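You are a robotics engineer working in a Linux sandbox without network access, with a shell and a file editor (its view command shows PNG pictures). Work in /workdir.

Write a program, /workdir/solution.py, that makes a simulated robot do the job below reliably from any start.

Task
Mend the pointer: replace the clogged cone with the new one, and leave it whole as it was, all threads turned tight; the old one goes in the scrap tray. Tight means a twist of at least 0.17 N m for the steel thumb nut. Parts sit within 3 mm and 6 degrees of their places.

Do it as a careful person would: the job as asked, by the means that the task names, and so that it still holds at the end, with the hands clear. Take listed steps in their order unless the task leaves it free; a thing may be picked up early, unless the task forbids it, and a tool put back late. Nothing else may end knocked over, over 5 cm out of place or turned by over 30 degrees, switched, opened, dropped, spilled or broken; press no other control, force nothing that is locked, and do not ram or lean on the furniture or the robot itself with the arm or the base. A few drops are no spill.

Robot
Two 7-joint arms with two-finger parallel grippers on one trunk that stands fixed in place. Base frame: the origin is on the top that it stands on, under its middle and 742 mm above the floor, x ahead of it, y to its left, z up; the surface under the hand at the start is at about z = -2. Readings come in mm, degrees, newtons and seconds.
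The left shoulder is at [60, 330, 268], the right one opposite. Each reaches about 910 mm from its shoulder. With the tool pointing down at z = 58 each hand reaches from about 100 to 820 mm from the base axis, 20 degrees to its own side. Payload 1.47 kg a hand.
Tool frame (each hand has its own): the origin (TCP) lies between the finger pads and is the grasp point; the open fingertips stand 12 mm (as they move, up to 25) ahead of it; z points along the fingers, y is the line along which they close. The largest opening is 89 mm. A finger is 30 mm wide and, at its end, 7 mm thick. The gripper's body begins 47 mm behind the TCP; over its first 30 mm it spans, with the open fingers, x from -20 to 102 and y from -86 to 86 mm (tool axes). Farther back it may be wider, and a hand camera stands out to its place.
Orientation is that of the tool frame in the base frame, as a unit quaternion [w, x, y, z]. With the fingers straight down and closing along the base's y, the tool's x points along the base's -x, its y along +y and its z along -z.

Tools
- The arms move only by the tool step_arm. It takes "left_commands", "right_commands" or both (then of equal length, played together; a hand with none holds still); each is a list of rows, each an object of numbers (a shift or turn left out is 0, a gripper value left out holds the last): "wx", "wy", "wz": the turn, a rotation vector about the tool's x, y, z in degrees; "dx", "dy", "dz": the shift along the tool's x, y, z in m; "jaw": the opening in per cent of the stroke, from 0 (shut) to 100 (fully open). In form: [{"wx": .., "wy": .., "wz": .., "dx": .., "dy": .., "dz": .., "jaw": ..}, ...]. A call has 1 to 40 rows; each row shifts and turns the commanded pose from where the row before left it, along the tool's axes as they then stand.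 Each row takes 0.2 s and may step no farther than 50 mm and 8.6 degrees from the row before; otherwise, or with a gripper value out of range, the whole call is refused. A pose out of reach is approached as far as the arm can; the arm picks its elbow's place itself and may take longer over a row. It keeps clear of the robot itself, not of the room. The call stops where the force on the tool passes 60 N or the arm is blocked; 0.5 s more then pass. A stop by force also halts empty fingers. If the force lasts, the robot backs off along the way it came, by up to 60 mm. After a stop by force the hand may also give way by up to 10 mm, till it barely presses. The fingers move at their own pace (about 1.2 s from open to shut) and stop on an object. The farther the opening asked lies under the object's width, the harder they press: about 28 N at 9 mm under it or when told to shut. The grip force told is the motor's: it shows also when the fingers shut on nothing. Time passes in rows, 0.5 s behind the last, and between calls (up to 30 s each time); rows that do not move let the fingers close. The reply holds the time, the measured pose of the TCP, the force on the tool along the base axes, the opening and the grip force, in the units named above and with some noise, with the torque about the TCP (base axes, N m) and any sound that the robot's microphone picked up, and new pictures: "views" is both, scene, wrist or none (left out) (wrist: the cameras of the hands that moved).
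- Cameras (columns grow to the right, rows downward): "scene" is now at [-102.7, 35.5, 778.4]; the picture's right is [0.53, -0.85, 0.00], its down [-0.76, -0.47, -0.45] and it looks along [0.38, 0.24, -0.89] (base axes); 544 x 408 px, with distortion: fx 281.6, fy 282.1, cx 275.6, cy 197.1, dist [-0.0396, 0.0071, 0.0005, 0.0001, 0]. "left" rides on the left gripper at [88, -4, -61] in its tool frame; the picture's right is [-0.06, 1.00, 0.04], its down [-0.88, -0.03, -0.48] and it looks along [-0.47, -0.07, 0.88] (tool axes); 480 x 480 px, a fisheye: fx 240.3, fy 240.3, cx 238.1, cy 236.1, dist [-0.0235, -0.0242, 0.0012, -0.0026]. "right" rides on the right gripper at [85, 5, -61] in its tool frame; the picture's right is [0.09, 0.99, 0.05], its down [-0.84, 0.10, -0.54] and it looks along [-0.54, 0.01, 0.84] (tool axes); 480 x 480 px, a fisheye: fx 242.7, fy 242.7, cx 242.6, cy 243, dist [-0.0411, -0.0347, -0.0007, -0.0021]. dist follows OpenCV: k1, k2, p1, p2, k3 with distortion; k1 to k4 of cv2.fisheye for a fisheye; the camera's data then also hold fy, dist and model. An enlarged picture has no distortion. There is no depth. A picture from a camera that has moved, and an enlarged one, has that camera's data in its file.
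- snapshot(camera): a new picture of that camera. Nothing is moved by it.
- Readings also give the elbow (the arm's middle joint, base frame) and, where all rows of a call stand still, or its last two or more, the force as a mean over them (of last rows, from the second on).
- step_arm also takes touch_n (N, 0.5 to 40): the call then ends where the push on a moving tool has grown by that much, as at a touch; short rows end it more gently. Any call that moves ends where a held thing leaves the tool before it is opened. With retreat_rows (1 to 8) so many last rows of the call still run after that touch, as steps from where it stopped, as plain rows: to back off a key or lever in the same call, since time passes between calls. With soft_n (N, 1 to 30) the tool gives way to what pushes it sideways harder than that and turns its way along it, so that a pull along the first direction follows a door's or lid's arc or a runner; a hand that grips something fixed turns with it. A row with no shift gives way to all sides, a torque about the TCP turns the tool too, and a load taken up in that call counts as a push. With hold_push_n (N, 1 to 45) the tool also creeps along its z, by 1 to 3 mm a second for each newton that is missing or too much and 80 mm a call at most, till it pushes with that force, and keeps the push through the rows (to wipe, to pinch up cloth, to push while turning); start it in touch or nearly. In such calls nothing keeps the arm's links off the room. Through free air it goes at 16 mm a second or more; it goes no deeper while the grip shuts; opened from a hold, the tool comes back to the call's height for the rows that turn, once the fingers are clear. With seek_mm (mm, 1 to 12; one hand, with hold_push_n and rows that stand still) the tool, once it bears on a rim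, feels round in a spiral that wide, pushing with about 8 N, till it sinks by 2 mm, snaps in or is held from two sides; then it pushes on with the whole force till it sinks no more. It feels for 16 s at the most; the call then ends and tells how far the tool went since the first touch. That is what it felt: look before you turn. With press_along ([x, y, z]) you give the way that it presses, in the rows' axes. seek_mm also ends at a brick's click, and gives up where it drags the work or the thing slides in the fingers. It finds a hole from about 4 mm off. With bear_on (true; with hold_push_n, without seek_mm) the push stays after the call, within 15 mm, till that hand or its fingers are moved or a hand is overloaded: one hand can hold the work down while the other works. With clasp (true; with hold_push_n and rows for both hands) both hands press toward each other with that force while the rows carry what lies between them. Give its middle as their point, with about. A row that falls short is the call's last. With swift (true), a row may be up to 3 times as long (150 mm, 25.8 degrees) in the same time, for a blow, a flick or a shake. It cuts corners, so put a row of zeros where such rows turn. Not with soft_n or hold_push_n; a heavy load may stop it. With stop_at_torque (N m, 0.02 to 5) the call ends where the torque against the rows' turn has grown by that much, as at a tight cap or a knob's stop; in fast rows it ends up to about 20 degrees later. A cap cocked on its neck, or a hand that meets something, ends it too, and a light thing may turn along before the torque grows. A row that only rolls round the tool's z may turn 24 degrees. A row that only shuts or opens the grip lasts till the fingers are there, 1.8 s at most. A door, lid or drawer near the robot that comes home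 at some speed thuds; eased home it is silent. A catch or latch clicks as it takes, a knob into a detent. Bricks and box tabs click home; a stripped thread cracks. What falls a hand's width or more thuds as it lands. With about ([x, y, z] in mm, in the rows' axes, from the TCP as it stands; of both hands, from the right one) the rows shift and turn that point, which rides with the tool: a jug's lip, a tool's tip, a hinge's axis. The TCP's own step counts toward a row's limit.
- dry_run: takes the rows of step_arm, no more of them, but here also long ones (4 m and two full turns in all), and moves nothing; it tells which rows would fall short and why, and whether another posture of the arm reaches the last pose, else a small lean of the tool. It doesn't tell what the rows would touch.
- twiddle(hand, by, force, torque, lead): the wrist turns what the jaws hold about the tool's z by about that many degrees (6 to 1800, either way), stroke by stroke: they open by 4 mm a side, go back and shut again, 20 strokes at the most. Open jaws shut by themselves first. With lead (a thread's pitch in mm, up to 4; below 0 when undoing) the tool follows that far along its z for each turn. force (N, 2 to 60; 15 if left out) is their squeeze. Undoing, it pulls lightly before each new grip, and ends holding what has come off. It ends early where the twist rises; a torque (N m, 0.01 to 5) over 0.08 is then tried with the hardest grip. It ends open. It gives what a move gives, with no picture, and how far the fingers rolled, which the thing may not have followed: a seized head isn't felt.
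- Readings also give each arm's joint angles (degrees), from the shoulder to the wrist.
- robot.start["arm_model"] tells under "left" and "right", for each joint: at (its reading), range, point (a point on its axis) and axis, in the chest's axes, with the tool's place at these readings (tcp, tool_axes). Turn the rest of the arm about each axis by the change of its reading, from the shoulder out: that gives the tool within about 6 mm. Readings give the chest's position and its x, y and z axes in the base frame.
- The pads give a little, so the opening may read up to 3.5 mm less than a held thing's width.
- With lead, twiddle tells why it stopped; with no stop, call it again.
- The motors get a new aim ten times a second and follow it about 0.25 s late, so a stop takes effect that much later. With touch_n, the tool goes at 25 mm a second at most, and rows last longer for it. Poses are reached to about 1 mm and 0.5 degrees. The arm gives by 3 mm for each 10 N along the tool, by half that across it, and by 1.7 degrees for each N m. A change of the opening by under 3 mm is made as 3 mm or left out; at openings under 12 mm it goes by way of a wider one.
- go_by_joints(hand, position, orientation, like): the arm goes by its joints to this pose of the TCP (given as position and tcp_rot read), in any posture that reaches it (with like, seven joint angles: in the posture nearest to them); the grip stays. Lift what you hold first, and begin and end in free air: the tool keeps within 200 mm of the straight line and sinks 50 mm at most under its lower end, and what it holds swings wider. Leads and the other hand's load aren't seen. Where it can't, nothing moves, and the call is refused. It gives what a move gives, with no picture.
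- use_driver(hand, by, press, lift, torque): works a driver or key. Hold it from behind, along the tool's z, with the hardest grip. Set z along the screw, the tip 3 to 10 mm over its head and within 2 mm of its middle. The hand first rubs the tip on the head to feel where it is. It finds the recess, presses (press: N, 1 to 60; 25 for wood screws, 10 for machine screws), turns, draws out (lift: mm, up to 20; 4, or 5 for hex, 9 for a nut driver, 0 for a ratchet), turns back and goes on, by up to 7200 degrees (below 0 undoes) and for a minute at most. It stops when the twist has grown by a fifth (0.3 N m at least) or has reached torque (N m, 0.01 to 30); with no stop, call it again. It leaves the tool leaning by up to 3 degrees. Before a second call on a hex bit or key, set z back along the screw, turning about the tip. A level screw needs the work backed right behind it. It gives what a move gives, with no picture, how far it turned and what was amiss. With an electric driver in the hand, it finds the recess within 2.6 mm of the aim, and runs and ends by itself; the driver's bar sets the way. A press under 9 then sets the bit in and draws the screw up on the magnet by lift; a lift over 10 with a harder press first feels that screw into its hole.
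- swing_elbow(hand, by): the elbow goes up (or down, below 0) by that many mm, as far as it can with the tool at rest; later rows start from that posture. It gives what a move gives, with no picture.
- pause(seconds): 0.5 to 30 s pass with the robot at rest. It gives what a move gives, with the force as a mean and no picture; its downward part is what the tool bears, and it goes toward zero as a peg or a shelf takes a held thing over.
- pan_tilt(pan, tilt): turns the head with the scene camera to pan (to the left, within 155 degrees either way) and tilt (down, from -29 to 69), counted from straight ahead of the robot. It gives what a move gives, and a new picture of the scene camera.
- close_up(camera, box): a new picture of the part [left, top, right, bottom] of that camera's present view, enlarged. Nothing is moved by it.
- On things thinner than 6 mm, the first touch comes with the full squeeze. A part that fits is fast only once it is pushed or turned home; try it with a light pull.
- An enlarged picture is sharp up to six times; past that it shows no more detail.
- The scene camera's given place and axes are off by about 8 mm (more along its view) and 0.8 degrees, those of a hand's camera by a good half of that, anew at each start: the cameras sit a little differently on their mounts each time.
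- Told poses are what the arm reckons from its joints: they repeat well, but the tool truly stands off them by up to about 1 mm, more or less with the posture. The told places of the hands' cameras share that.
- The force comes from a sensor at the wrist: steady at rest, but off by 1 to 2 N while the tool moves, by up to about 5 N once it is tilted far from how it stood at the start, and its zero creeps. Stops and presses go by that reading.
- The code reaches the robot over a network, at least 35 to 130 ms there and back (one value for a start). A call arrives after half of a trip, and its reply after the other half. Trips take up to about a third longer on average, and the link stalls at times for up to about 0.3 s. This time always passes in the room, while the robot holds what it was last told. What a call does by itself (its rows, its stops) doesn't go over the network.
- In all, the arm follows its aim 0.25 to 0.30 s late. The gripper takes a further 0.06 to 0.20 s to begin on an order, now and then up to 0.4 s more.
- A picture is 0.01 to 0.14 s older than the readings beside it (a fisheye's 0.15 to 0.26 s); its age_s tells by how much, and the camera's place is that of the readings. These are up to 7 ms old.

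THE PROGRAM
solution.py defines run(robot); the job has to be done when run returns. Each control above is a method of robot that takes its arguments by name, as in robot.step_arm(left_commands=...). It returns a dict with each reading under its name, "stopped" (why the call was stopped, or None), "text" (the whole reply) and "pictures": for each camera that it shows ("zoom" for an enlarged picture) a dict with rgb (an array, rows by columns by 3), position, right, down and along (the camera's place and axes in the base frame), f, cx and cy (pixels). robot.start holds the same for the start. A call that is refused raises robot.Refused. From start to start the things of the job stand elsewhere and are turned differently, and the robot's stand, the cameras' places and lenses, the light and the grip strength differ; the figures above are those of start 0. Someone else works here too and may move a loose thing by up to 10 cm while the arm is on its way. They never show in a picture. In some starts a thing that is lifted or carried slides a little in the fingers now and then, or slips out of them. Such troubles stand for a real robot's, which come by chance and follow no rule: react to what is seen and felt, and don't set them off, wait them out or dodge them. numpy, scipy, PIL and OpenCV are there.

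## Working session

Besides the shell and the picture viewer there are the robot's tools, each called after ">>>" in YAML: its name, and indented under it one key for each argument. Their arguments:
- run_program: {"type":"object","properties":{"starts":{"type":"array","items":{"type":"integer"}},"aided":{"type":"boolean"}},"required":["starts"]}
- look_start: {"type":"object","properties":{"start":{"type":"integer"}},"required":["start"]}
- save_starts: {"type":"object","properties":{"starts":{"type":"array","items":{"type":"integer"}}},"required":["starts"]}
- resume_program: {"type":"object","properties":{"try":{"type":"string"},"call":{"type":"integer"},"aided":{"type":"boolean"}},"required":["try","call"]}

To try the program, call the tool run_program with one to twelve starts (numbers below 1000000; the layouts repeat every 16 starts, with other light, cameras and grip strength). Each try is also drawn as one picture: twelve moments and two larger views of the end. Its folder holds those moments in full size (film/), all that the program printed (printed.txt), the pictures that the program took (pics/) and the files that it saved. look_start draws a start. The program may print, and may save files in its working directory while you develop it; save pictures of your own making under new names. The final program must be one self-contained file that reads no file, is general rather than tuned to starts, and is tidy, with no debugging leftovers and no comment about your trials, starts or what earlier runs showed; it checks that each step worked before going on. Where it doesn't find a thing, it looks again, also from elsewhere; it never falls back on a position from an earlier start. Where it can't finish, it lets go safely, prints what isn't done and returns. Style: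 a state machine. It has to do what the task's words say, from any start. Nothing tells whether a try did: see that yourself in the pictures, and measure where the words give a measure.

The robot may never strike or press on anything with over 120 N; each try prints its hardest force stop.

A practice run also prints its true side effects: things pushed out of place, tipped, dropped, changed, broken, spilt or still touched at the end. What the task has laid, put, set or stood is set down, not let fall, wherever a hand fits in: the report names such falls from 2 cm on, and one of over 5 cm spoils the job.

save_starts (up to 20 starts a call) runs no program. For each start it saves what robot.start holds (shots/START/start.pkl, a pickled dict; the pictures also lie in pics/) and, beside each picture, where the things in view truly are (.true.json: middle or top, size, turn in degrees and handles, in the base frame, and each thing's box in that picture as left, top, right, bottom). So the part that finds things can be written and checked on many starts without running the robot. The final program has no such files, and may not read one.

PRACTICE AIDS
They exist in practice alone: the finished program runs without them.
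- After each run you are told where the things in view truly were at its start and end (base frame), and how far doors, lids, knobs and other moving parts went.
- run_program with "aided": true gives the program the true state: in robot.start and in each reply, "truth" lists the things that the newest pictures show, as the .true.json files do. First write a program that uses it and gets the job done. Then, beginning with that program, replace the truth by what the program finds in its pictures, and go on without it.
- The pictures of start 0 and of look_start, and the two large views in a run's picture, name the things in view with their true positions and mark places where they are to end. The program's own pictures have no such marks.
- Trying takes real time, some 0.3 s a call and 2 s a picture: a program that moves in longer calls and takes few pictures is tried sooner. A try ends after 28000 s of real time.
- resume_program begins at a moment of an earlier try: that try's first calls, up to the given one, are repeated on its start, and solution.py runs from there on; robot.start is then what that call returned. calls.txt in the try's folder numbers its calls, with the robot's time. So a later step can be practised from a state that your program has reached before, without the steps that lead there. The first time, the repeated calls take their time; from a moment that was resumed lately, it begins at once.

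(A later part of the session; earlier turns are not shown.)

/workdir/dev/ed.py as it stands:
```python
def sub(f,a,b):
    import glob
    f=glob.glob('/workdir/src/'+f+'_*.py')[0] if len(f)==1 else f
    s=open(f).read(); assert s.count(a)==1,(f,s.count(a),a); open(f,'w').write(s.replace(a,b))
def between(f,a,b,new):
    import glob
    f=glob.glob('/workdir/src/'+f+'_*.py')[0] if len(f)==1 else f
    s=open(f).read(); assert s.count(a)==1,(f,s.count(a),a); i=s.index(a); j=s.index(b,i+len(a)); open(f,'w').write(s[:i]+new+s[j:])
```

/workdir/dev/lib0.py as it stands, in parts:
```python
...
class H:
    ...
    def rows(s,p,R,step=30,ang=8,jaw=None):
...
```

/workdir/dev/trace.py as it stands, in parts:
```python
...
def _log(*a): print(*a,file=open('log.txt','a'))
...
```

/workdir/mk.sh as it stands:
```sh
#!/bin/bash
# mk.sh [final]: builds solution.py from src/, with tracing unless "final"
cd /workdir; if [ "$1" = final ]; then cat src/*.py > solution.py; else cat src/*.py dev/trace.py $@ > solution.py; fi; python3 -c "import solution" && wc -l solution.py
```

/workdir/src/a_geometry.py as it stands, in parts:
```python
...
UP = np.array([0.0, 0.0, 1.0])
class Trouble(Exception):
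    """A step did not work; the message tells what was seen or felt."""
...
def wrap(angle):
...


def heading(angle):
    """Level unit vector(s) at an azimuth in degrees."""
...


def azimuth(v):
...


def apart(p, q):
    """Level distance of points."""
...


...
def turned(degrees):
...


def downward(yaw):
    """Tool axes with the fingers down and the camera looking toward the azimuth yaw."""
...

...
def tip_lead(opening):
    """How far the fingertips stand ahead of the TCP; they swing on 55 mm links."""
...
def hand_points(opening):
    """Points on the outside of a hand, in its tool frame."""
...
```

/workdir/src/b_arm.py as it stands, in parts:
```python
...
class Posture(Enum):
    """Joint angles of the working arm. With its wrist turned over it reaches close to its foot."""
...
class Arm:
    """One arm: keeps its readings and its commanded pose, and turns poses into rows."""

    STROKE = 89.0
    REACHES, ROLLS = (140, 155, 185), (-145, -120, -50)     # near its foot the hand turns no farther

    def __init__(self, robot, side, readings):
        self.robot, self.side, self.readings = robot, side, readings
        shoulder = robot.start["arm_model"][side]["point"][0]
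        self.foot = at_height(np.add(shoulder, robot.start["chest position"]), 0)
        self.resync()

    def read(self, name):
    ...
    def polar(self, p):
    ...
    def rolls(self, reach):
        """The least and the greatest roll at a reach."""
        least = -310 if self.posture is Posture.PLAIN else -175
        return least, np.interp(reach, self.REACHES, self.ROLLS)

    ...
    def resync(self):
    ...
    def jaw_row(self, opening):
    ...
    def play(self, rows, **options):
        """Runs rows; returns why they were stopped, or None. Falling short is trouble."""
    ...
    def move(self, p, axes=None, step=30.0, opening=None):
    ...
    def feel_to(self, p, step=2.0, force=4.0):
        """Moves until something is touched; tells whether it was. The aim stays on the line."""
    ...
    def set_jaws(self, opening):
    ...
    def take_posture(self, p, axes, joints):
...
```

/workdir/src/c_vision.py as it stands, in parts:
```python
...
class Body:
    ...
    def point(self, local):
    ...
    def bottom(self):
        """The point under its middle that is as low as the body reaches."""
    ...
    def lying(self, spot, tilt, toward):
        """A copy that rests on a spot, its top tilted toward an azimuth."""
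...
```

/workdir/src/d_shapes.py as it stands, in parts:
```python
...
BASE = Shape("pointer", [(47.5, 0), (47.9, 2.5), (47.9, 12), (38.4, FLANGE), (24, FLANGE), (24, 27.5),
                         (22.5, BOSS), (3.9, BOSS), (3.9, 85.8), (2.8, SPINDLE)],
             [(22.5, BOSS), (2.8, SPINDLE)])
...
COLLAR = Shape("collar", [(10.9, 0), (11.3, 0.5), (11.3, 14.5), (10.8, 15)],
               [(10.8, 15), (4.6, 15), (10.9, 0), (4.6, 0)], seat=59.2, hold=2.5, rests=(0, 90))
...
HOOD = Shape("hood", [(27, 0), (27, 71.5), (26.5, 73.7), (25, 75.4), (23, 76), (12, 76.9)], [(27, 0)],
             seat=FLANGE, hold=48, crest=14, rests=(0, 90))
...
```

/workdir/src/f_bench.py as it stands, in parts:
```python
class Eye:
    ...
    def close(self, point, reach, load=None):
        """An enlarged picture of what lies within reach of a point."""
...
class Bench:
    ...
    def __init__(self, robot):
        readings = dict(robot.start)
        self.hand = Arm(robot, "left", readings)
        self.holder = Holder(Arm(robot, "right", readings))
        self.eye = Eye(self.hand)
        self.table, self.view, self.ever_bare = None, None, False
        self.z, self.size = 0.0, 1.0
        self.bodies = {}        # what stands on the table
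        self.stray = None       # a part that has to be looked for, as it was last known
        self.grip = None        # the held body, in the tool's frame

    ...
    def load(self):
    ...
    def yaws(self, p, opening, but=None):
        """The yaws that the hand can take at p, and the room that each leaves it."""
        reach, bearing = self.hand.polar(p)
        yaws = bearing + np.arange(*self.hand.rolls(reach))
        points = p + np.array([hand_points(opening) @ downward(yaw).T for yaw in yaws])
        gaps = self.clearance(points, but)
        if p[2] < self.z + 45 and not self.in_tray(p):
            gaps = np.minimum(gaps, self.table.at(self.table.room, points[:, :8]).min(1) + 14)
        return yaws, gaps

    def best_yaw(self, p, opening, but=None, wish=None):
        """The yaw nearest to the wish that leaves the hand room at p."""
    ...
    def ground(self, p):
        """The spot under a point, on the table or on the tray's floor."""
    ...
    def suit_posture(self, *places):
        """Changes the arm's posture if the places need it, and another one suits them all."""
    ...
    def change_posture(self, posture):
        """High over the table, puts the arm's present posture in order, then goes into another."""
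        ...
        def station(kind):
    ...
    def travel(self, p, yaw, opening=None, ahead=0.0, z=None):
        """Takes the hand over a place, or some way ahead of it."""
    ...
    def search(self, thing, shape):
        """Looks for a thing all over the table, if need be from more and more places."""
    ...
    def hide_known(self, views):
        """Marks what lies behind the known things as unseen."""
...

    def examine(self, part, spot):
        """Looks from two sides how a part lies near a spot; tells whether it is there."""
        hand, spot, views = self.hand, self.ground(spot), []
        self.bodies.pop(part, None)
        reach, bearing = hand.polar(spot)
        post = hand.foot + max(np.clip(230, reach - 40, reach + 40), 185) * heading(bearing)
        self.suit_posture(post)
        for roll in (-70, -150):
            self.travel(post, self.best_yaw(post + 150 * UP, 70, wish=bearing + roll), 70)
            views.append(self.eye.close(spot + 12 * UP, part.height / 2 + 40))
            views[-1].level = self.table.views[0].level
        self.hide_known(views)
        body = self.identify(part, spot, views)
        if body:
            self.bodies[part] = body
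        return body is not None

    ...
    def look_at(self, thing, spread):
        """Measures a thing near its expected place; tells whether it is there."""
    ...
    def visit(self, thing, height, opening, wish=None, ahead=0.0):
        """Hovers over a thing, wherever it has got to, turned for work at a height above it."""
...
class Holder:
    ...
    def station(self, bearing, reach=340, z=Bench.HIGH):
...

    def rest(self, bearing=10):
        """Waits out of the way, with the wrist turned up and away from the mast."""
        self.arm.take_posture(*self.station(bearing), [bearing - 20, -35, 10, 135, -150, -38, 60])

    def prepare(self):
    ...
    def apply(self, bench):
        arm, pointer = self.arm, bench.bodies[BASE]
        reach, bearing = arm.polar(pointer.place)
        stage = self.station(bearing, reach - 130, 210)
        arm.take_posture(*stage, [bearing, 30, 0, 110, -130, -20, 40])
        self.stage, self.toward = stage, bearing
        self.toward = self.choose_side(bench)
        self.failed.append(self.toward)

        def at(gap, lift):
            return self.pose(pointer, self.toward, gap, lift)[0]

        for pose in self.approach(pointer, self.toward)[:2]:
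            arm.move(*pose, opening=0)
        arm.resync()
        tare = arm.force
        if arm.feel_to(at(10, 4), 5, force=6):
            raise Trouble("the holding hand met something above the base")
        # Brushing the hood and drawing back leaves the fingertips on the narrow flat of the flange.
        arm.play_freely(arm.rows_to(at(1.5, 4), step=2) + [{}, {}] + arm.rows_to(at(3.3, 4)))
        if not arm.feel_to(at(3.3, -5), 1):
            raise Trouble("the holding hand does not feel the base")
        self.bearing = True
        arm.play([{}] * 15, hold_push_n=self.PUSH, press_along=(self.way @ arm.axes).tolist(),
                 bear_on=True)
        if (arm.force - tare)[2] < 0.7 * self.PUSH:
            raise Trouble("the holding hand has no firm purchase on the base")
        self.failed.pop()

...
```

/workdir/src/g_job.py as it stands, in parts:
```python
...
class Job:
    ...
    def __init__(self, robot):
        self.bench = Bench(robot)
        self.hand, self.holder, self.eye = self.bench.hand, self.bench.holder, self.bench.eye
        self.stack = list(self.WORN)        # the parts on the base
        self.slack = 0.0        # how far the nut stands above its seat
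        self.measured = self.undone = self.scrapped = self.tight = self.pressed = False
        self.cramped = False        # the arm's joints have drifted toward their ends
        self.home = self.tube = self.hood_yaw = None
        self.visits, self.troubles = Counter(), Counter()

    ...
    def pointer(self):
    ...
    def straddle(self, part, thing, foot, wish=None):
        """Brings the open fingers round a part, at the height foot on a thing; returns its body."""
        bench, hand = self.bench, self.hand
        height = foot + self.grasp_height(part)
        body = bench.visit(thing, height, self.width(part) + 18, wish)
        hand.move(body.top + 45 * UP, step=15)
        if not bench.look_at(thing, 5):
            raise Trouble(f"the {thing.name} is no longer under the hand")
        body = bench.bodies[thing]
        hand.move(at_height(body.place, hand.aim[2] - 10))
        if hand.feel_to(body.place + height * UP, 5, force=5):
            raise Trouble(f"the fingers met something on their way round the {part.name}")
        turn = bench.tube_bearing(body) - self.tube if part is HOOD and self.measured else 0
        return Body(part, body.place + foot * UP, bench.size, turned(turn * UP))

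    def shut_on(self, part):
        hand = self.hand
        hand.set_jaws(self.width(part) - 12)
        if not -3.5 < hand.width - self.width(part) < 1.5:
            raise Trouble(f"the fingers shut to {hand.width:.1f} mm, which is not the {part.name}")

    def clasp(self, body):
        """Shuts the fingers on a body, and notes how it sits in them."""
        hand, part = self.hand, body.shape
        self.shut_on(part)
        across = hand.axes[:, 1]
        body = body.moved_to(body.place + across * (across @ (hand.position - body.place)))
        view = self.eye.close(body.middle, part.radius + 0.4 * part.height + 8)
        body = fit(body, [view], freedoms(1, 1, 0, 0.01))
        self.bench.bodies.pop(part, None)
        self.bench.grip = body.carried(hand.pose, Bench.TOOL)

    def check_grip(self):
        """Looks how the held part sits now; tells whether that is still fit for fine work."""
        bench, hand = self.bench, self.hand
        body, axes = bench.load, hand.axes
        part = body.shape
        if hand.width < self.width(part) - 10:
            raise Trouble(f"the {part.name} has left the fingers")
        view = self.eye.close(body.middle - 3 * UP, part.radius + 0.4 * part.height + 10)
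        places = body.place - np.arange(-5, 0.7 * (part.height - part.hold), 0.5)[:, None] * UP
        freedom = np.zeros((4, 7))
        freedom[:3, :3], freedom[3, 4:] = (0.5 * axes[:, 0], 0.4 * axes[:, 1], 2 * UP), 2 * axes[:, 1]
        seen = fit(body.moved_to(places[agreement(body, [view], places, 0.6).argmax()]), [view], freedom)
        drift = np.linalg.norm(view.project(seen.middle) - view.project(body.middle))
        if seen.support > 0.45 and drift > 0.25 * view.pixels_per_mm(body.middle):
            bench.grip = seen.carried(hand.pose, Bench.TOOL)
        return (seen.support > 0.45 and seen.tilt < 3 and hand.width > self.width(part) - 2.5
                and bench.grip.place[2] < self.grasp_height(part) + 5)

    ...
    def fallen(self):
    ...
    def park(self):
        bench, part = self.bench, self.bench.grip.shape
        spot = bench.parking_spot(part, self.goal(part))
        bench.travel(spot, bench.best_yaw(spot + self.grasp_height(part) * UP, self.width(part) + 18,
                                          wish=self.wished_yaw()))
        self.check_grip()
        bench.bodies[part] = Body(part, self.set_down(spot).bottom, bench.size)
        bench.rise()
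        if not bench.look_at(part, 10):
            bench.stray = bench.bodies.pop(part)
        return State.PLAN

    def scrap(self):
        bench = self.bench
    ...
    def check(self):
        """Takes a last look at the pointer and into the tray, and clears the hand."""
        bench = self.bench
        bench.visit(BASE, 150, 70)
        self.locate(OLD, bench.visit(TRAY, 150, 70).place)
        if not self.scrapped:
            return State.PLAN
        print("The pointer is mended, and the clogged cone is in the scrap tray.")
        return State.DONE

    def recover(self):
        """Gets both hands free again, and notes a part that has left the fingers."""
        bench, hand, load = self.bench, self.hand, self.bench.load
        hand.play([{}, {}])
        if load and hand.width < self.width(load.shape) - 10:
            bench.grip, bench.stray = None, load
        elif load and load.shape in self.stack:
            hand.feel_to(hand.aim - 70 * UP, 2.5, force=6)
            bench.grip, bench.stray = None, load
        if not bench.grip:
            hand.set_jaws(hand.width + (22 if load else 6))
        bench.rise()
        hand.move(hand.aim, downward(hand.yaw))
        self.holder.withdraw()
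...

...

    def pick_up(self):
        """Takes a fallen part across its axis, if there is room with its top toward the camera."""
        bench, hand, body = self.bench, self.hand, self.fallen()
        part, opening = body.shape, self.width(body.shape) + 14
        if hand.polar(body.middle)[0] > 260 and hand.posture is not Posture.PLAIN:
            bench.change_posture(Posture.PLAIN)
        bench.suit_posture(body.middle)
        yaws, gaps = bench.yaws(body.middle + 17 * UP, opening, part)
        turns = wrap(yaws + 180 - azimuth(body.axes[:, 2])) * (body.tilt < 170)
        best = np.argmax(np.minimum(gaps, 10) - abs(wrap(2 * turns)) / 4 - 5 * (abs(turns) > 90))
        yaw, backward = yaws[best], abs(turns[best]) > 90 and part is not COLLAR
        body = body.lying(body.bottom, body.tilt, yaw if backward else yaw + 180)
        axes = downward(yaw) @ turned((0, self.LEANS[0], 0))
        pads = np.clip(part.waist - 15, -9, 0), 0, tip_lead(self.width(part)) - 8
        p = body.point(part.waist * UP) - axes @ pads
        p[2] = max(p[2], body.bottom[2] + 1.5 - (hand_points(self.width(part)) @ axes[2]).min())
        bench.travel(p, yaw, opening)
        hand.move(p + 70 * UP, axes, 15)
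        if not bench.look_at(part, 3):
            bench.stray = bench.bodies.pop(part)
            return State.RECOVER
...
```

```bash
cd /workdir && cat > /tmp/e.py <<'E'
exec(open('dev/ed.py').read())
sub('b','''    REACHES, ROLLS = (140, 155, 185), (-145, -120, -50)     # near its foot the hand turns no farther''','''    REACHES, ROLLS = (140, 155, 185, 250), (-145, -120, -50, -12)   # how far the hand can turn there''')
sub('b','least = -310 if self.posture is Posture.PLAIN else -175','least = -348 if self.posture is Posture.PLAIN else -185')
sub('f','''    def rest(self, bearing=10):
        """Waits out of the way, with the wrist turned up and away from the mast."""
        self.arm.take_posture(*self.station(bearing), [bearing - 20, -35, 10, 135, -150, -38, 60])
''','''    def go(self, pose, joints):
        """Goes to a pose by the joints, or else in a straight line."""
        try:
            self.arm.take_posture(*pose, joints)
        except Trouble:
            self.arm.move(*pose)

    def rest(self, bearing=10):
        """Waits out of the way, with the wrist turned up and away from the mast."""
        self.go(self.station(bearing), [bearing - 20, -35, 10, 135, -150, -38, 60])
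''')
sub('f','''        stage = self.station(bearing, reach - 130, 210)
        arm.take_posture(*stage, [bearing, 30, 0, 110, -130, -20, 40])
        self.stage, self.toward = stage, bearing
''','''        self.stage, self.toward = self.station(bearing, min(reach - 130, 610), 210), bearing
        self.go(self.stage, [bearing, 30, 0, 110, -130, -20, 40])
''')
between('f','    def examine(self','        self.hide_known(views)\n        body =','''    def hover(self, spot, roll):
        """Takes the empty hand to where it has a good view of a spot."""
        reach, bearing = self.hand.polar(spot)
        post = self.hand.foot + max(np.clip(230, reach - 40, reach + 40), 185) * heading(bearing)
        self.suit_posture(post)
        self.travel(post, self.best_yaw(post + 150 * UP, 70, wish=bearing + roll), 70)

    def examine(self, part, spot):
        """Looks from two sides how a part lies near a spot; tells whether it is there."""
        spot, views = self.ground(spot), []
        self.bodies.pop(part, None)
        for roll in (-70, -150):
            self.hover(spot, roll)
            views.append(self.eye.close(spot + 12 * UP, part.height / 2 + 40))
            views[-1].level = self.table.views[0].level
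''')
sub('g','''        bench.visit(BASE, 150, 70)
        self.locate''','''        bench.hover(self.pointer.place, -100)
        if not bench.look_at(BASE, 15):
            bench.search(BASE, self.pointer.shape)
        self.locate''')
between('g','    def shut_on','    def clasp','''    def shut_on(self, part, width=None, play=1.5):
        """Shuts the fingers on a part, across its axis unless another width is given."""
        hand, self.gripped = self.hand, width or self.width(part)
        hand.set_jaws(self.gripped - 12)
        if not -3.5 < hand.width - self.gripped < play:
            raise Trouble(f"the fingers shut to {hand.width:.1f} mm, which is not the {part.name}")

    def grip_lost(self):
        return self.hand.width < self.gripped - 10

''')
sub('g','if hand.width < self.width(part) - 10:','if self.grip_lost():')
sub('g','if load and hand.width < self.width(load.shape) - 10:','if load and self.grip_lost():')
sub('g','''        self.cramped = False        #''','''        self.gripped = 0.0      # the width on which the fingers last shut
        self.cramped = False        #''')
between('g','    def pick_up','        bench.travel(p, yaw, opening)','''    def pick_up(self):
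        """Takes a fallen part: with its top toward the camera, or else in any way that has room."""
        bench, hand, body = self.bench, self.hand, self.fallen()
        part, opening = body.shape, self.width(body.shape) + 14
        if hand.polar(body.middle)[0] > 260 and hand.posture is not Posture.PLAIN:
            bench.change_posture(Posture.PLAIN)
        bench.suit_posture(body.middle)
        yaws, gaps = bench.yaws(body.middle + 17 * UP, opening, part)
        turns = wrap(yaws + 180 - azimuth(body.axes[:, 2])) * (body.tilt < 170)
        quarters = np.round(turns / 90).astype(int)
        costs = abs(turns - 90 * quarters) / 2 + np.choose(abs(quarters), (0, 12 + 999 * (part is HOOD), 5))
        best = np.argmax(np.minimum(gaps, 10) + np.minimum(gaps, 0) - costs)
        yaw, quarter = yaws[best], quarters[best] % (2 if part is COLLAR else 4)
        body = body.lying(body.bottom, body.tilt, yaw + 180 - 90 * quarter)
        width = part.height * bench.size if quarter % 2 else self.width(part)
        axes = downward(yaw) @ turned((0, self.LEANS[0], 0))
        pads = np.clip(part.waist - 15, -9, 0) * (quarter == 0), 0, tip_lead(width) - 8
        p = (body.middle if quarter % 2 else body.point(part.waist * UP)) - axes @ pads
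        p[2] = max(p[2], body.bottom[2] + 1.5 - (hand_points(width) @ axes[2]).min())
''')
sub('g','''        self.shut_on(part)
        bench.bodies.pop(part)
''','''        bench.stray = bench.bodies.pop(part)
        self.shut_on(part, width, 5)
        bench.stray = None
''')
between('g','        if not bench.look_at(part, 3):','        bench.grip = body.carried','''        there = bench.look_at(part, 3)
        bench.stray = bench.bodies.pop(part)
        if not there:
            raise Trouble(f"the {part.name} is no longer under the hand")
        if hand.feel_to(p, 4) and hand.aim[2] > p[2] + 3:
            bench.blocked.append((p, yaw))
            raise Trouble(f"the fingers met something on their way round the {part.name}")
        self.shut_on(part, width, 5)
        bench.stray = None
''')
sub('g','''        if hand.feel_to(body.place + height * UP, 5, force=5):
''','''        if hand.feel_to(body.place + height * UP, 5, force=5):
            bench.blocked += [] if thing is BASE else [(body.place, hand.yaw)]
''')
sub('f','''        return yaws, gaps
''','''        for place, yaw in self.blocked:
            if apart(place, p) < 30:
                gaps -= np.maximum(25 - abs(wrap(yaws - yaw)) / 2, 0)
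        return yaws, gaps
''')
sub('f','''        self.stray = None  ''','''        self.blocked = []       # places and yaws at which the hand has met something
        self.stray = None  ''')
E
python3 /tmp/e.py; cat > dev/drop.py <<'E'
# injects drops at random rows while an upright part is carried
import random
_play0=Arm.play; _DR={'left':3,'next':None}
def _play(self,rows,**o):
    job=_J['job']; b=job.bench
    if self.side=='left' and b.grip and _DR['left'] and not _DR.get('busy') and b.load.tilt<8 and not job.holder.bearing:
        if _DR['next'] is None: _DR.setdefault('rng',random.Random(str(self.robot.start['pictures']['left']['position'])+SALT)); _DR['next']=_DR['rng'].randrange(3,150)
        k=_DR['next']
        if k<len(rows):
            _DR.update(busy=1,next=None,left=_DR['left']-1)
            _play0(self,rows[:k]+[{}],**o); self.resync(); _log('INJECT drop',b.grip.shape.name,b.load.bottom,'from base %.0f'%apart(b.load.bottom,job.pointer.place))
            self.play([self.jaw_row(job.gripped+4),{},{}]); self.set_jaws(job.gripped-12); _DR['busy']=0; raise Trouble('dropped')
        _DR['next']-=len(rows)
    return _play0(self,rows,**o)
Arm.play=_play; SALT='a'
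E
./mk.sh dev/drop.py
```

```text
1889 solution.py
```

>>> run_program:
  starts: [28,69,22,32,19,23,26,59]
  aided: true

```text
start 28: the program ran to its end; ended at 100 s after 72 calls; force stops 0; side effects: none; picture: runs/046_start28/film.png
truly, at the start (base frame, mm): new cone middle [156.0, 497.0, 8.0], turned -17.0 degrees; pointer hood middle [281.0, 449.0, 60.0], turned -64.0 degrees; scrap tray top [292.0, 314.0, -3.0], turned -100.0 degrees; tone block middle [495.0, 84.0, 3.0], turned 46.0 degrees; tone block middle [416.0, -5.0, 3.0], turned -134.0 degrees; tone block middle [381.0, 147.0, 3.0], turned -85.0 degrees; tone scale frame middle [327.0, -26.0, 0.0], turned -81.0 degrees; tone block middle [482.0, -123.0, 3.0], turned -78.0 degrees; tone block middle [269.0, 200.0, 3.0], turned -90.0 degrees; leaflet middle [531.0, 375.0, 128.0], turned -85.0 degrees; scrap tray middle [292.0, 314.0, 6.0], turned -100.0 degrees; pointer base middle [281.0, 449.0, 37.0], turned -64.0 degrees; tone block middle [419.0, -279.0, 3.0], turned -46.0 degrees
truly, at the end (base frame, mm): new cone middle [156.0, 497.0, 8.0], turned -17.0 degrees; pointer hood middle [281.0, 449.0, 60.0], turned -64.0 degrees; scrap tray top [292.0, 314.0, -3.0], turned -100.0 degrees; pointer base middle [281.0, 449.0, 37.0], turned -64.0 degrees; scrap tray middle [292.0, 314.0, 6.0], turned -100.0 degrees; tone block middle [269.0, 200.0, 3.0], turned -90.0 degrees; leaflet middle [531.0, 375.0, 128.0], turned -85.0 degrees; tone block middle [381.0, 147.0, 3.0], turned -85.0 degrees; tone scale frame middle [327.0, -26.0, 0.0], turned -81.0 degrees; tone block middle [416.0, -5.0, 3.0], turned -134.0 degrees; tone block middle [495.0, 84.0, 3.0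], turned 46.0 degrees
PULL_HOOD: the right hand cannot reach its aim
RECOVER: the right hand cannot reach its aim
RECOVER: the right hand cannot reach its aim
RECOVER: the right hand cannot reach its aim
RECOVER: the right hand cannot reach its aim
RECOVER: the right hand cannot reach its aim
RECOVER: the right hand cannot reach its aim
RECOVER: the right hand cannot reach its aim
GIVE_UP: the right hand cannot reach its aim
GIVE_UP: the right hand cannot reach its aim
Not done: the clogged cone into the scrap tray; the new cone on; the collar on; the nut on; the hood on; the nut tight; the hood pressed home; the last look.

start 69: the program ran to its end; ended at 758 s after 430 calls; force stops 0; side effects: none; picture: runs/046_start69/film.png
truly, at the start (base frame, mm): new cone middle [152.0, 466.0, 8.0], turned -145.0 degrees; pointer hood middle [187.0, 349.0, 58.0], turned -76.0 degrees; scrap tray top [243.0, 185.0, -3.0], turned -58.0 degrees; tone block middle [468.0, -18.0, 5.0], turned 4.0 degrees; tone block middle [358.0, 45.0, 5.0], turned -141.0 degrees; tone block middle [402.0, -82.0, 5.0], turned -148.0 degrees; tone block middle [238.0, 36.0, 5.0], turned -87.0 degrees; tone block middle [480.0, -183.0, 5.0], turned -82.0 degrees; tone scale frame middle [304.0, -151.0, 1.0], turned -75.0 degrees; scrap tray middle [243.0, 185.0, 7.0], turned -58.0 degrees; leaflet middle [411.0, 442.0, 126.0], turned -78.0 degrees; tone block middle [482.0, -330.0, 5.0], turned -75.0 degrees
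truly, at the end (base frame, mm): new cone middle [188.0, 348.0, 36.0], turned -142.0 degrees; pointer hood middle [188.0, 348.0, 58.0], turned -78.0 degrees; clogged cone middle [228.0, 185.0, 12.0], turned -121.0 degrees; scrap tray top [243.0, 185.0, -3.0], turned -58.0 degrees; scrap tray middle [243.0, 185.0, 7.0], turned -58.0 degrees; tone block middle [238.0, 36.0, 5.0], turned -87.0 degrees; pointer base middle [188.0, 348.0, 36.0], turned -77.0 degrees; tone block middle [358.0, 45.0, 5.0], turned -141.0 degrees; leaflet middle [411.0, 442.0, 126.0], turned -78.0 degrees; tone block middle [468.0, -18.0, 5.0], turned 4.0 degrees; tone block middle [402.0, -82.0, 5.0], turned -148.0 degrees; tone block middle [482.0, -330.0, 5.0], turned -75.0 degrees; tone block middle [480.0, -183.0, 5.0], turned -82.0 degrees; tone scale frame middle [304.0, -151.0, 1.0], turned -75.0 degrees; tone block middle [313.0, -408.0, 5.0], turned 35.0 degrees
PARK: dropped
SCRAP: dropped
SET_ON: dropped
The nut is tightened with 0.27 N m.
The pointer is mended, and the clogged cone is in the scrap tray.

start 22: the program ran to its end; ended at 728 s after 424 calls; force stops 0; side effects: none; picture: runs/046_start22/film.png
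truly, at the start (base frame, mm): new cone middle [252.0, 558.0, 8.0], turned 171.0 degrees; pointer hood middle [357.0, 412.0, 57.0], turned -88.0 degrees; scrap tray top [344.0, 241.0, -3.0], turned -95.0 degrees; leaflet middle [544.0, 355.0, 127.0], turned -88.0 degrees; pointer base middle [357.0, 412.0, 35.0], turned -88.0 degrees; tone block middle [492.0, -58.0, 4.0], turned -143.0 degrees; tone block middle [419.0, 0.0, 4.0], turned 19.0 degrees; tone block middle [375.0, 118.0, 4.0], turned -105.0 degrees; tone block middle [494.0, -171.0, 4.0], turned -72.0 degrees; tone scale frame middle [324.0, -80.0, 0.0], turned -90.0 degrees; tone block middle [297.0, 114.0, 4.0], turned -52.0 degrees; scrap tray middle [344.0, 241.0, 7.0], turned -95.0 degrees; tone block middle [452.0, -276.0, 4.0], turned -101.0 degrees
truly, at the end (base frame, mm): pointer hood middle [357.0, 413.0, 57.0], turned -88.0 degrees; clogged cone middle [323.0, 268.0, 14.0], turned -140.0 degrees; scrap tray top [344.0, 241.0, -3.0], turned -95.0 degrees; scrap tray middle [344.0, 241.0, 7.0], turned -95.0 degrees; tone block middle [297.0, 114.0, 4.0], turned -52.0 degrees; pointer base middle [357.0, 413.0, 35.0], turned -88.0 degrees; tone block middle [375.0, 118.0, 4.0], turned -105.0 degrees; leaflet middle [544.0, 355.0, 127.0], turned -88.0 degrees; tone block middle [419.0, 0.0, 4.0], turned 19.0 degrees; tone block middle [452.0, -276.0, 4.0], turned -101.0 degrees; tone block middle [494.0, -171.0, 4.0], turned -72.0 degrees; tone block middle [251.0, -312.0, 4.0], turned -3.0 degrees; tone scale frame middle [324.0, -80.0, 0.0], turned -90.0 degrees; tone block middle [492.0, -58.0, 4.0], turned -143.0 degrees
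PARK: dropped
SCRAP: dropped
SET_ON: dropped
The nut is tightened with 0.26 N m.
The pointer is mended, and the clogged cone is in the scrap tray.

start 32: the program ran to its end; ended at 559 s after 297 calls; force stops 0; side effects: none; picture: runs/046_start32/film.png
truly, at the start (base frame, mm): new cone middle [395.0, 313.0, 13.0], turned -89.0 degrees; pointer hood middle [286.0, 278.0, 64.0], turned -79.0 degrees; scrap tray top [244.0, 101.0, 2.0], turned -144.0 degrees; tone block middle [346.0, -69.0, 8.0], turned -69.0 degrees; tone block middle [387.0, -159.0, 8.0], turned 0.0 degrees; leaflet middle [533.0, 368.0, 122.0], turned -96.0 degrees; scrap tray middle [244.0, 101.0, 11.0], turned -144.0 degrees; tone block middle [368.0, -241.0, 8.0], turned 175.0 degrees; tone block middle [202.0, -23.0, 8.0], turned -79.0 degrees; pointer base middle [286.0, 278.0, 41.0], turned -79.0 degrees
truly, at the end (base frame, mm): new cone middle [395.0, 313.0, 13.0], turned -89.0 degrees; clamp collar middle [425.0, 105.0, 5.0], turned 35.0 degrees; steel thumb nut middle [340.0, 138.0, 6.0], turned 61.0 degrees; pointer hood middle [290.0, 404.0, 43.0], turned -78.0 degrees; clogged cone middle [193.0, 149.0, 15.0], turned -61.0 degrees; scrap tray top [245.0, 101.0, 2.0], turned -144.0 degrees; scrap tray middle [245.0, 101.0, 11.0], turned -144.0 degrees; pointer base middle [286.0, 279.0, 41.0], turned -79.0 degrees; tone block middle [202.0, -23.0, 8.0], turned -79.0 degrees; tone block middle [346.0, -69.0, 8.0], turned -69.0 degrees; tone block middle [368.0, -241.0, 8.0], turned 175.0 degrees; tone block middle [387.0, -159.0, 8.0], turned 0.0 degrees; tone block middle [304.0, -341.0, 8.0], turned -57.0 degrees; tone scale frame middle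 [218.0, -230.0, 5.0], turned -96.0 degrees; tone block middle [240.0, -431.0, 8.0], turned -154.0 degrees; leaflet middle [533.0, 368.0, 122.0], turned -96.0 degrees
PARK: dropped
PARK: dropped
SCRAP: dropped
PICK_UP: the clogged cone is no longer under the hand
PICK_UP: the fingers met something on their way round the clogged cone
PICK_UP: the fingers met something on their way round the clogged cone
PICK_UP: the clogged cone is no longer under the hand
PICK_UP: the clogged cone is no longer under the hand
PICK_UP: the clogged cone is no longer under the hand
PICK_UP: the clogged cone is no longer under the hand
Not done: the clogged cone into the scrap tray; the new cone on; the collar on; the nut on; the hood on; the nut tight; the hood pressed home; the last look.

start 19: the program ran to its end; ended at 696 s after 392 calls; force stops 0; side effects: none; picture: runs/046_start19/film.png
truly, at the start (base frame, mm): new cone middle [345.0, 342.0, 8.0], turned -133.0 degrees; pointer hood middle [307.0, 186.0, 61.0], turned -104.0 degrees; scrap tray top [270.0, 43.0, -4.0], turned -80.0 degrees; leaflet middle [506.0, 164.0, 118.0], turned -98.0 degrees; scrap tray middle [270.0, 43.0, 5.0], turned -80.0 degrees; tone block middle [374.0, -83.0, 4.0], turned -167.0 degrees; pointer base middle [307.0, 186.0, 38.0], turned -104.0 degrees; tone block middle [248.0, -76.0, 4.0], turned -100.0 degrees; tone block middle [423.0, -192.0, 4.0], turned -7.0 degrees
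truly, at the end (base frame, mm): new cone middle [308.0, 187.0, 38.0], turned -165.0 degrees; pointer hood middle [307.0, 187.0, 61.0], turned -103.0 degrees; clogged cone middle [256.0, 32.0, 12.0], turned -129.0 degrees; scrap tray top [270.0, 43.0, -4.0], turned -80.0 degrees; scrap tray middle [270.0, 43.0, 5.0], turned -80.0 degrees; pointer base middle [307.0, 187.0, 38.0], turned -104.0 degrees; tone block middle [248.0, -76.0, 4.0], turned -100.0 degrees; tone block middle [374.0, -83.0, 4.0], turned -167.0 degrees; leaflet middle [506.0, 164.0, 118.0], turned -98.0 degrees; tone block middle [328.0, -304.0, 4.0], turned 179.0 degrees; tone block middle [423.0, -192.0, 4.0], turned -7.0 degrees; tone scale frame middle [236.0, -289.0, 0.0], turned -97.0 degrees; tone block middle [388.0, -458.0, 4.0], turned -53.0 degrees
LIFT_OFF: dropped
SCRAP: dropped
SCRAP: dropped
The nut is tightened with 0.28 N m.
The pointer is mended, and the clogged cone is in the scrap tray.

start 23: the program ran to its end; ended at 753 s after 452 calls; force stops 0; side effects: none; picture: runs/046_start23/film.png
truly, at the start (base frame, mm): new cone middle [168.0, 189.0, 10.0], turned -133.0 degrees; pointer hood middle [304.0, 74.0, 62.0], turned -103.0 degrees; scrap tray top [324.0, 287.0, -2.0], turned 82.0 degrees; leaflet middle [569.0, 84.0, 136.0], turned -94.0 degrees; pointer base middle [304.0, 74.0, 39.0], turned -103.0 degrees; tone block middle [336.0, -134.0, 6.0], turned -112.0 degrees; tone block middle [244.0, -134.0, 6.0], turned -38.0 degrees; scrap tray middle [324.0, 287.0, 7.0], turned 82.0 degrees; tone block middle [400.0, -257.0, 6.0], turned 33.0 degrees
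truly, at the end (base frame, mm): new cone middle [306.0, 75.0, 40.0], turned -128.0 degrees; pointer hood middle [305.0, 76.0, 62.0], turned -104.0 degrees; clogged cone middle [326.0, 284.0, 14.0], turned -67.0 degrees; scrap tray top [324.0, 287.0, -2.0], turned 82.0 degrees; scrap tray middle [324.0, 287.0, 7.0], turned 82.0 degrees; pointer base middle [305.0, 76.0, 39.0], turned -103.0 degrees; tone block middle [400.0, -257.0, 6.0], turned 33.0 degrees; leaflet middle [569.0, 84.0, 136.0], turned -94.0 degrees; tone block middle [425.0, -387.0, 6.0], turned 172.0 degrees; tone block middle [336.0, -134.0, 6.0], turned -112.0 degrees; tone scale frame middle [293.0, -430.0, 2.0], turned -97.0 degrees; tone block middle [244.0, -134.0, 6.0], turned -38.0 degrees; tone block middle [403.0, -481.0, 6.0], turned -63.0 degrees
PARK: dropped
LIFT_OFF: dropped
PARK: dropped
The nut is tightened with 0.43 N m.
The pointer is mended, and the clogged cone is in the scrap tray.

start 26: the program ran to its end; ended at 644 s after 398 calls; force stops 0; side effects: none; picture: runs/046_start26/film.png
truly, at the start (base frame, mm): new cone middle [196.0, 532.0, 12.0], turned 161.0 degrees; pointer hood middle [250.0, 393.0, 63.0], turned -77.0 degrees; scrap tray top [282.0, 211.0, 1.0], turned -93.0 degrees; tone block middle [447.0, -29.0, 7.0], turned -27.0 degrees; tone block middle [380.0, 93.0, 7.0], turned -113.0 degrees; tone block middle [366.0, -74.0, 7.0], turned -170.0 degrees; leaflet middle [528.0, 337.0, 124.0], turned -85.0 degrees; tone block middle [259.0, 102.0, 7.0], turned -110.0 degrees; tone block middle [373.0, -233.0, 7.0], turned -110.0 degrees; tone scale frame middle [278.0, -134.0, 4.0], turned -89.0 degrees; scrap tray middle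 [282.0, 211.0, 10.0], turned -93.0 degrees; tone block middle [405.0, -302.0, 7.0], turned -94.0 degrees
truly, at the end (base frame, mm): new cone middle [252.0, 395.0, 41.0], turned 47.0 degrees; pointer hood middle [252.0, 394.0, 63.0], turned -75.0 degrees; clogged cone middle [284.0, 212.0, 16.0], turned -120.0 degrees; scrap tray top [282.0, 211.0, 1.0], turned -93.0 degrees; scrap tray middle [282.0, 211.0, 10.0], turned -93.0 degrees; tone block middle [259.0, 102.0, 7.0], turned -110.0 degrees; pointer base middle [252.0, 394.0, 41.0], turned -76.0 degrees; tone block middle [380.0, 93.0, 7.0], turned -113.0 degrees; leaflet middle [528.0, 337.0, 124.0], turned -85.0 degrees; tone block middle [405.0, -302.0, 7.0], turned -94.0 degrees; tone block middle [373.0, -233.0, 7.0], turned -110.0 degrees; tone block middle [447.0, -29.0, 7.0], turned -27.0 degrees; tone block middle [366.0, -74.0, 7.0], turned -170.0 degrees; tone scale frame middle [278.0, -134.0, 4.0], turned -89.0 degrees; tone block middle [201.0, -355.0, 7.0], turned -37.0 degrees
LIFT_OFF: dropped
LIFT_OFF: dropped
SET_ON: dropped
The nut is tightened with 0.29 N m.
The pointer is mended, and the clogged cone is in the scrap tray.

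start 59: the program ran to its end; ended at 763 s after 404 calls; force stops 0; side effects: none; picture: runs/046_start59/film.png
truly, at the start (base frame, mm): new cone middle [21.0, 185.0, 12.0], turned 45.0 degrees; pointer hood middle [188.0, 185.0, 62.0], turned -76.0 degrees; scrap tray top [212.0, 45.0, 0.0], turned -103.0 degrees; leaflet middle [415.0, 282.0, 134.0], turned -96.0 degrees; tone block middle [313.0, -82.0, 8.0], turned -66.0 degrees; tone block middle [382.0, -193.0, 8.0], turned -28.0 degrees; scrap tray middle [212.0, 45.0, 10.0], turned -103.0 degrees; tone block middle [201.0, -92.0, 8.0], turned -134.0 degrees; pointer base middle [188.0, 185.0, 40.0], turned -76.0 degrees
truly, at the end (base frame, mm): new cone middle [189.0, 191.0, 40.0], turned 169.0 degrees; pointer hood middle [188.0, 190.0, 62.0], turned -68.0 degrees; clogged cone middle [212.0, 43.0, 15.0], turned -70.0 degrees; scrap tray top [212.0, 45.0, 0.0], turned -103.0 degrees; scrap tray middle [212.0, 45.0, 10.0], turned -103.0 degrees; pointer base middle [188.0, 190.0, 40.0], turned -79.0 degrees; tone block middle [201.0, -92.0, 8.0], turned -134.0 degrees; tone block middle [313.0, -82.0, 8.0], turned -66.0 degrees; leaflet middle [415.0, 282.0, 134.0], turned -96.0 degrees; tone block middle [382.0, -193.0, 8.0], turned -28.0 degrees; tone block middle [317.0, -322.0, 8.0], turned 178.0 degrees; tone block middle [313.0, -416.0, 8.0], turned -67.0 degrees; tone scale frame middle [204.0, -297.0, 4.0], turned -87.0 degrees; tone block middle [297.0, -495.0, 8.0], turned -116.0 degrees
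PARK: dropped
SET_ON: dropped
SET_ON: dropped
The nut is tightened with 0.26 N m.
The pointer is mended, and the clogged cone is in the scrap tray.
```

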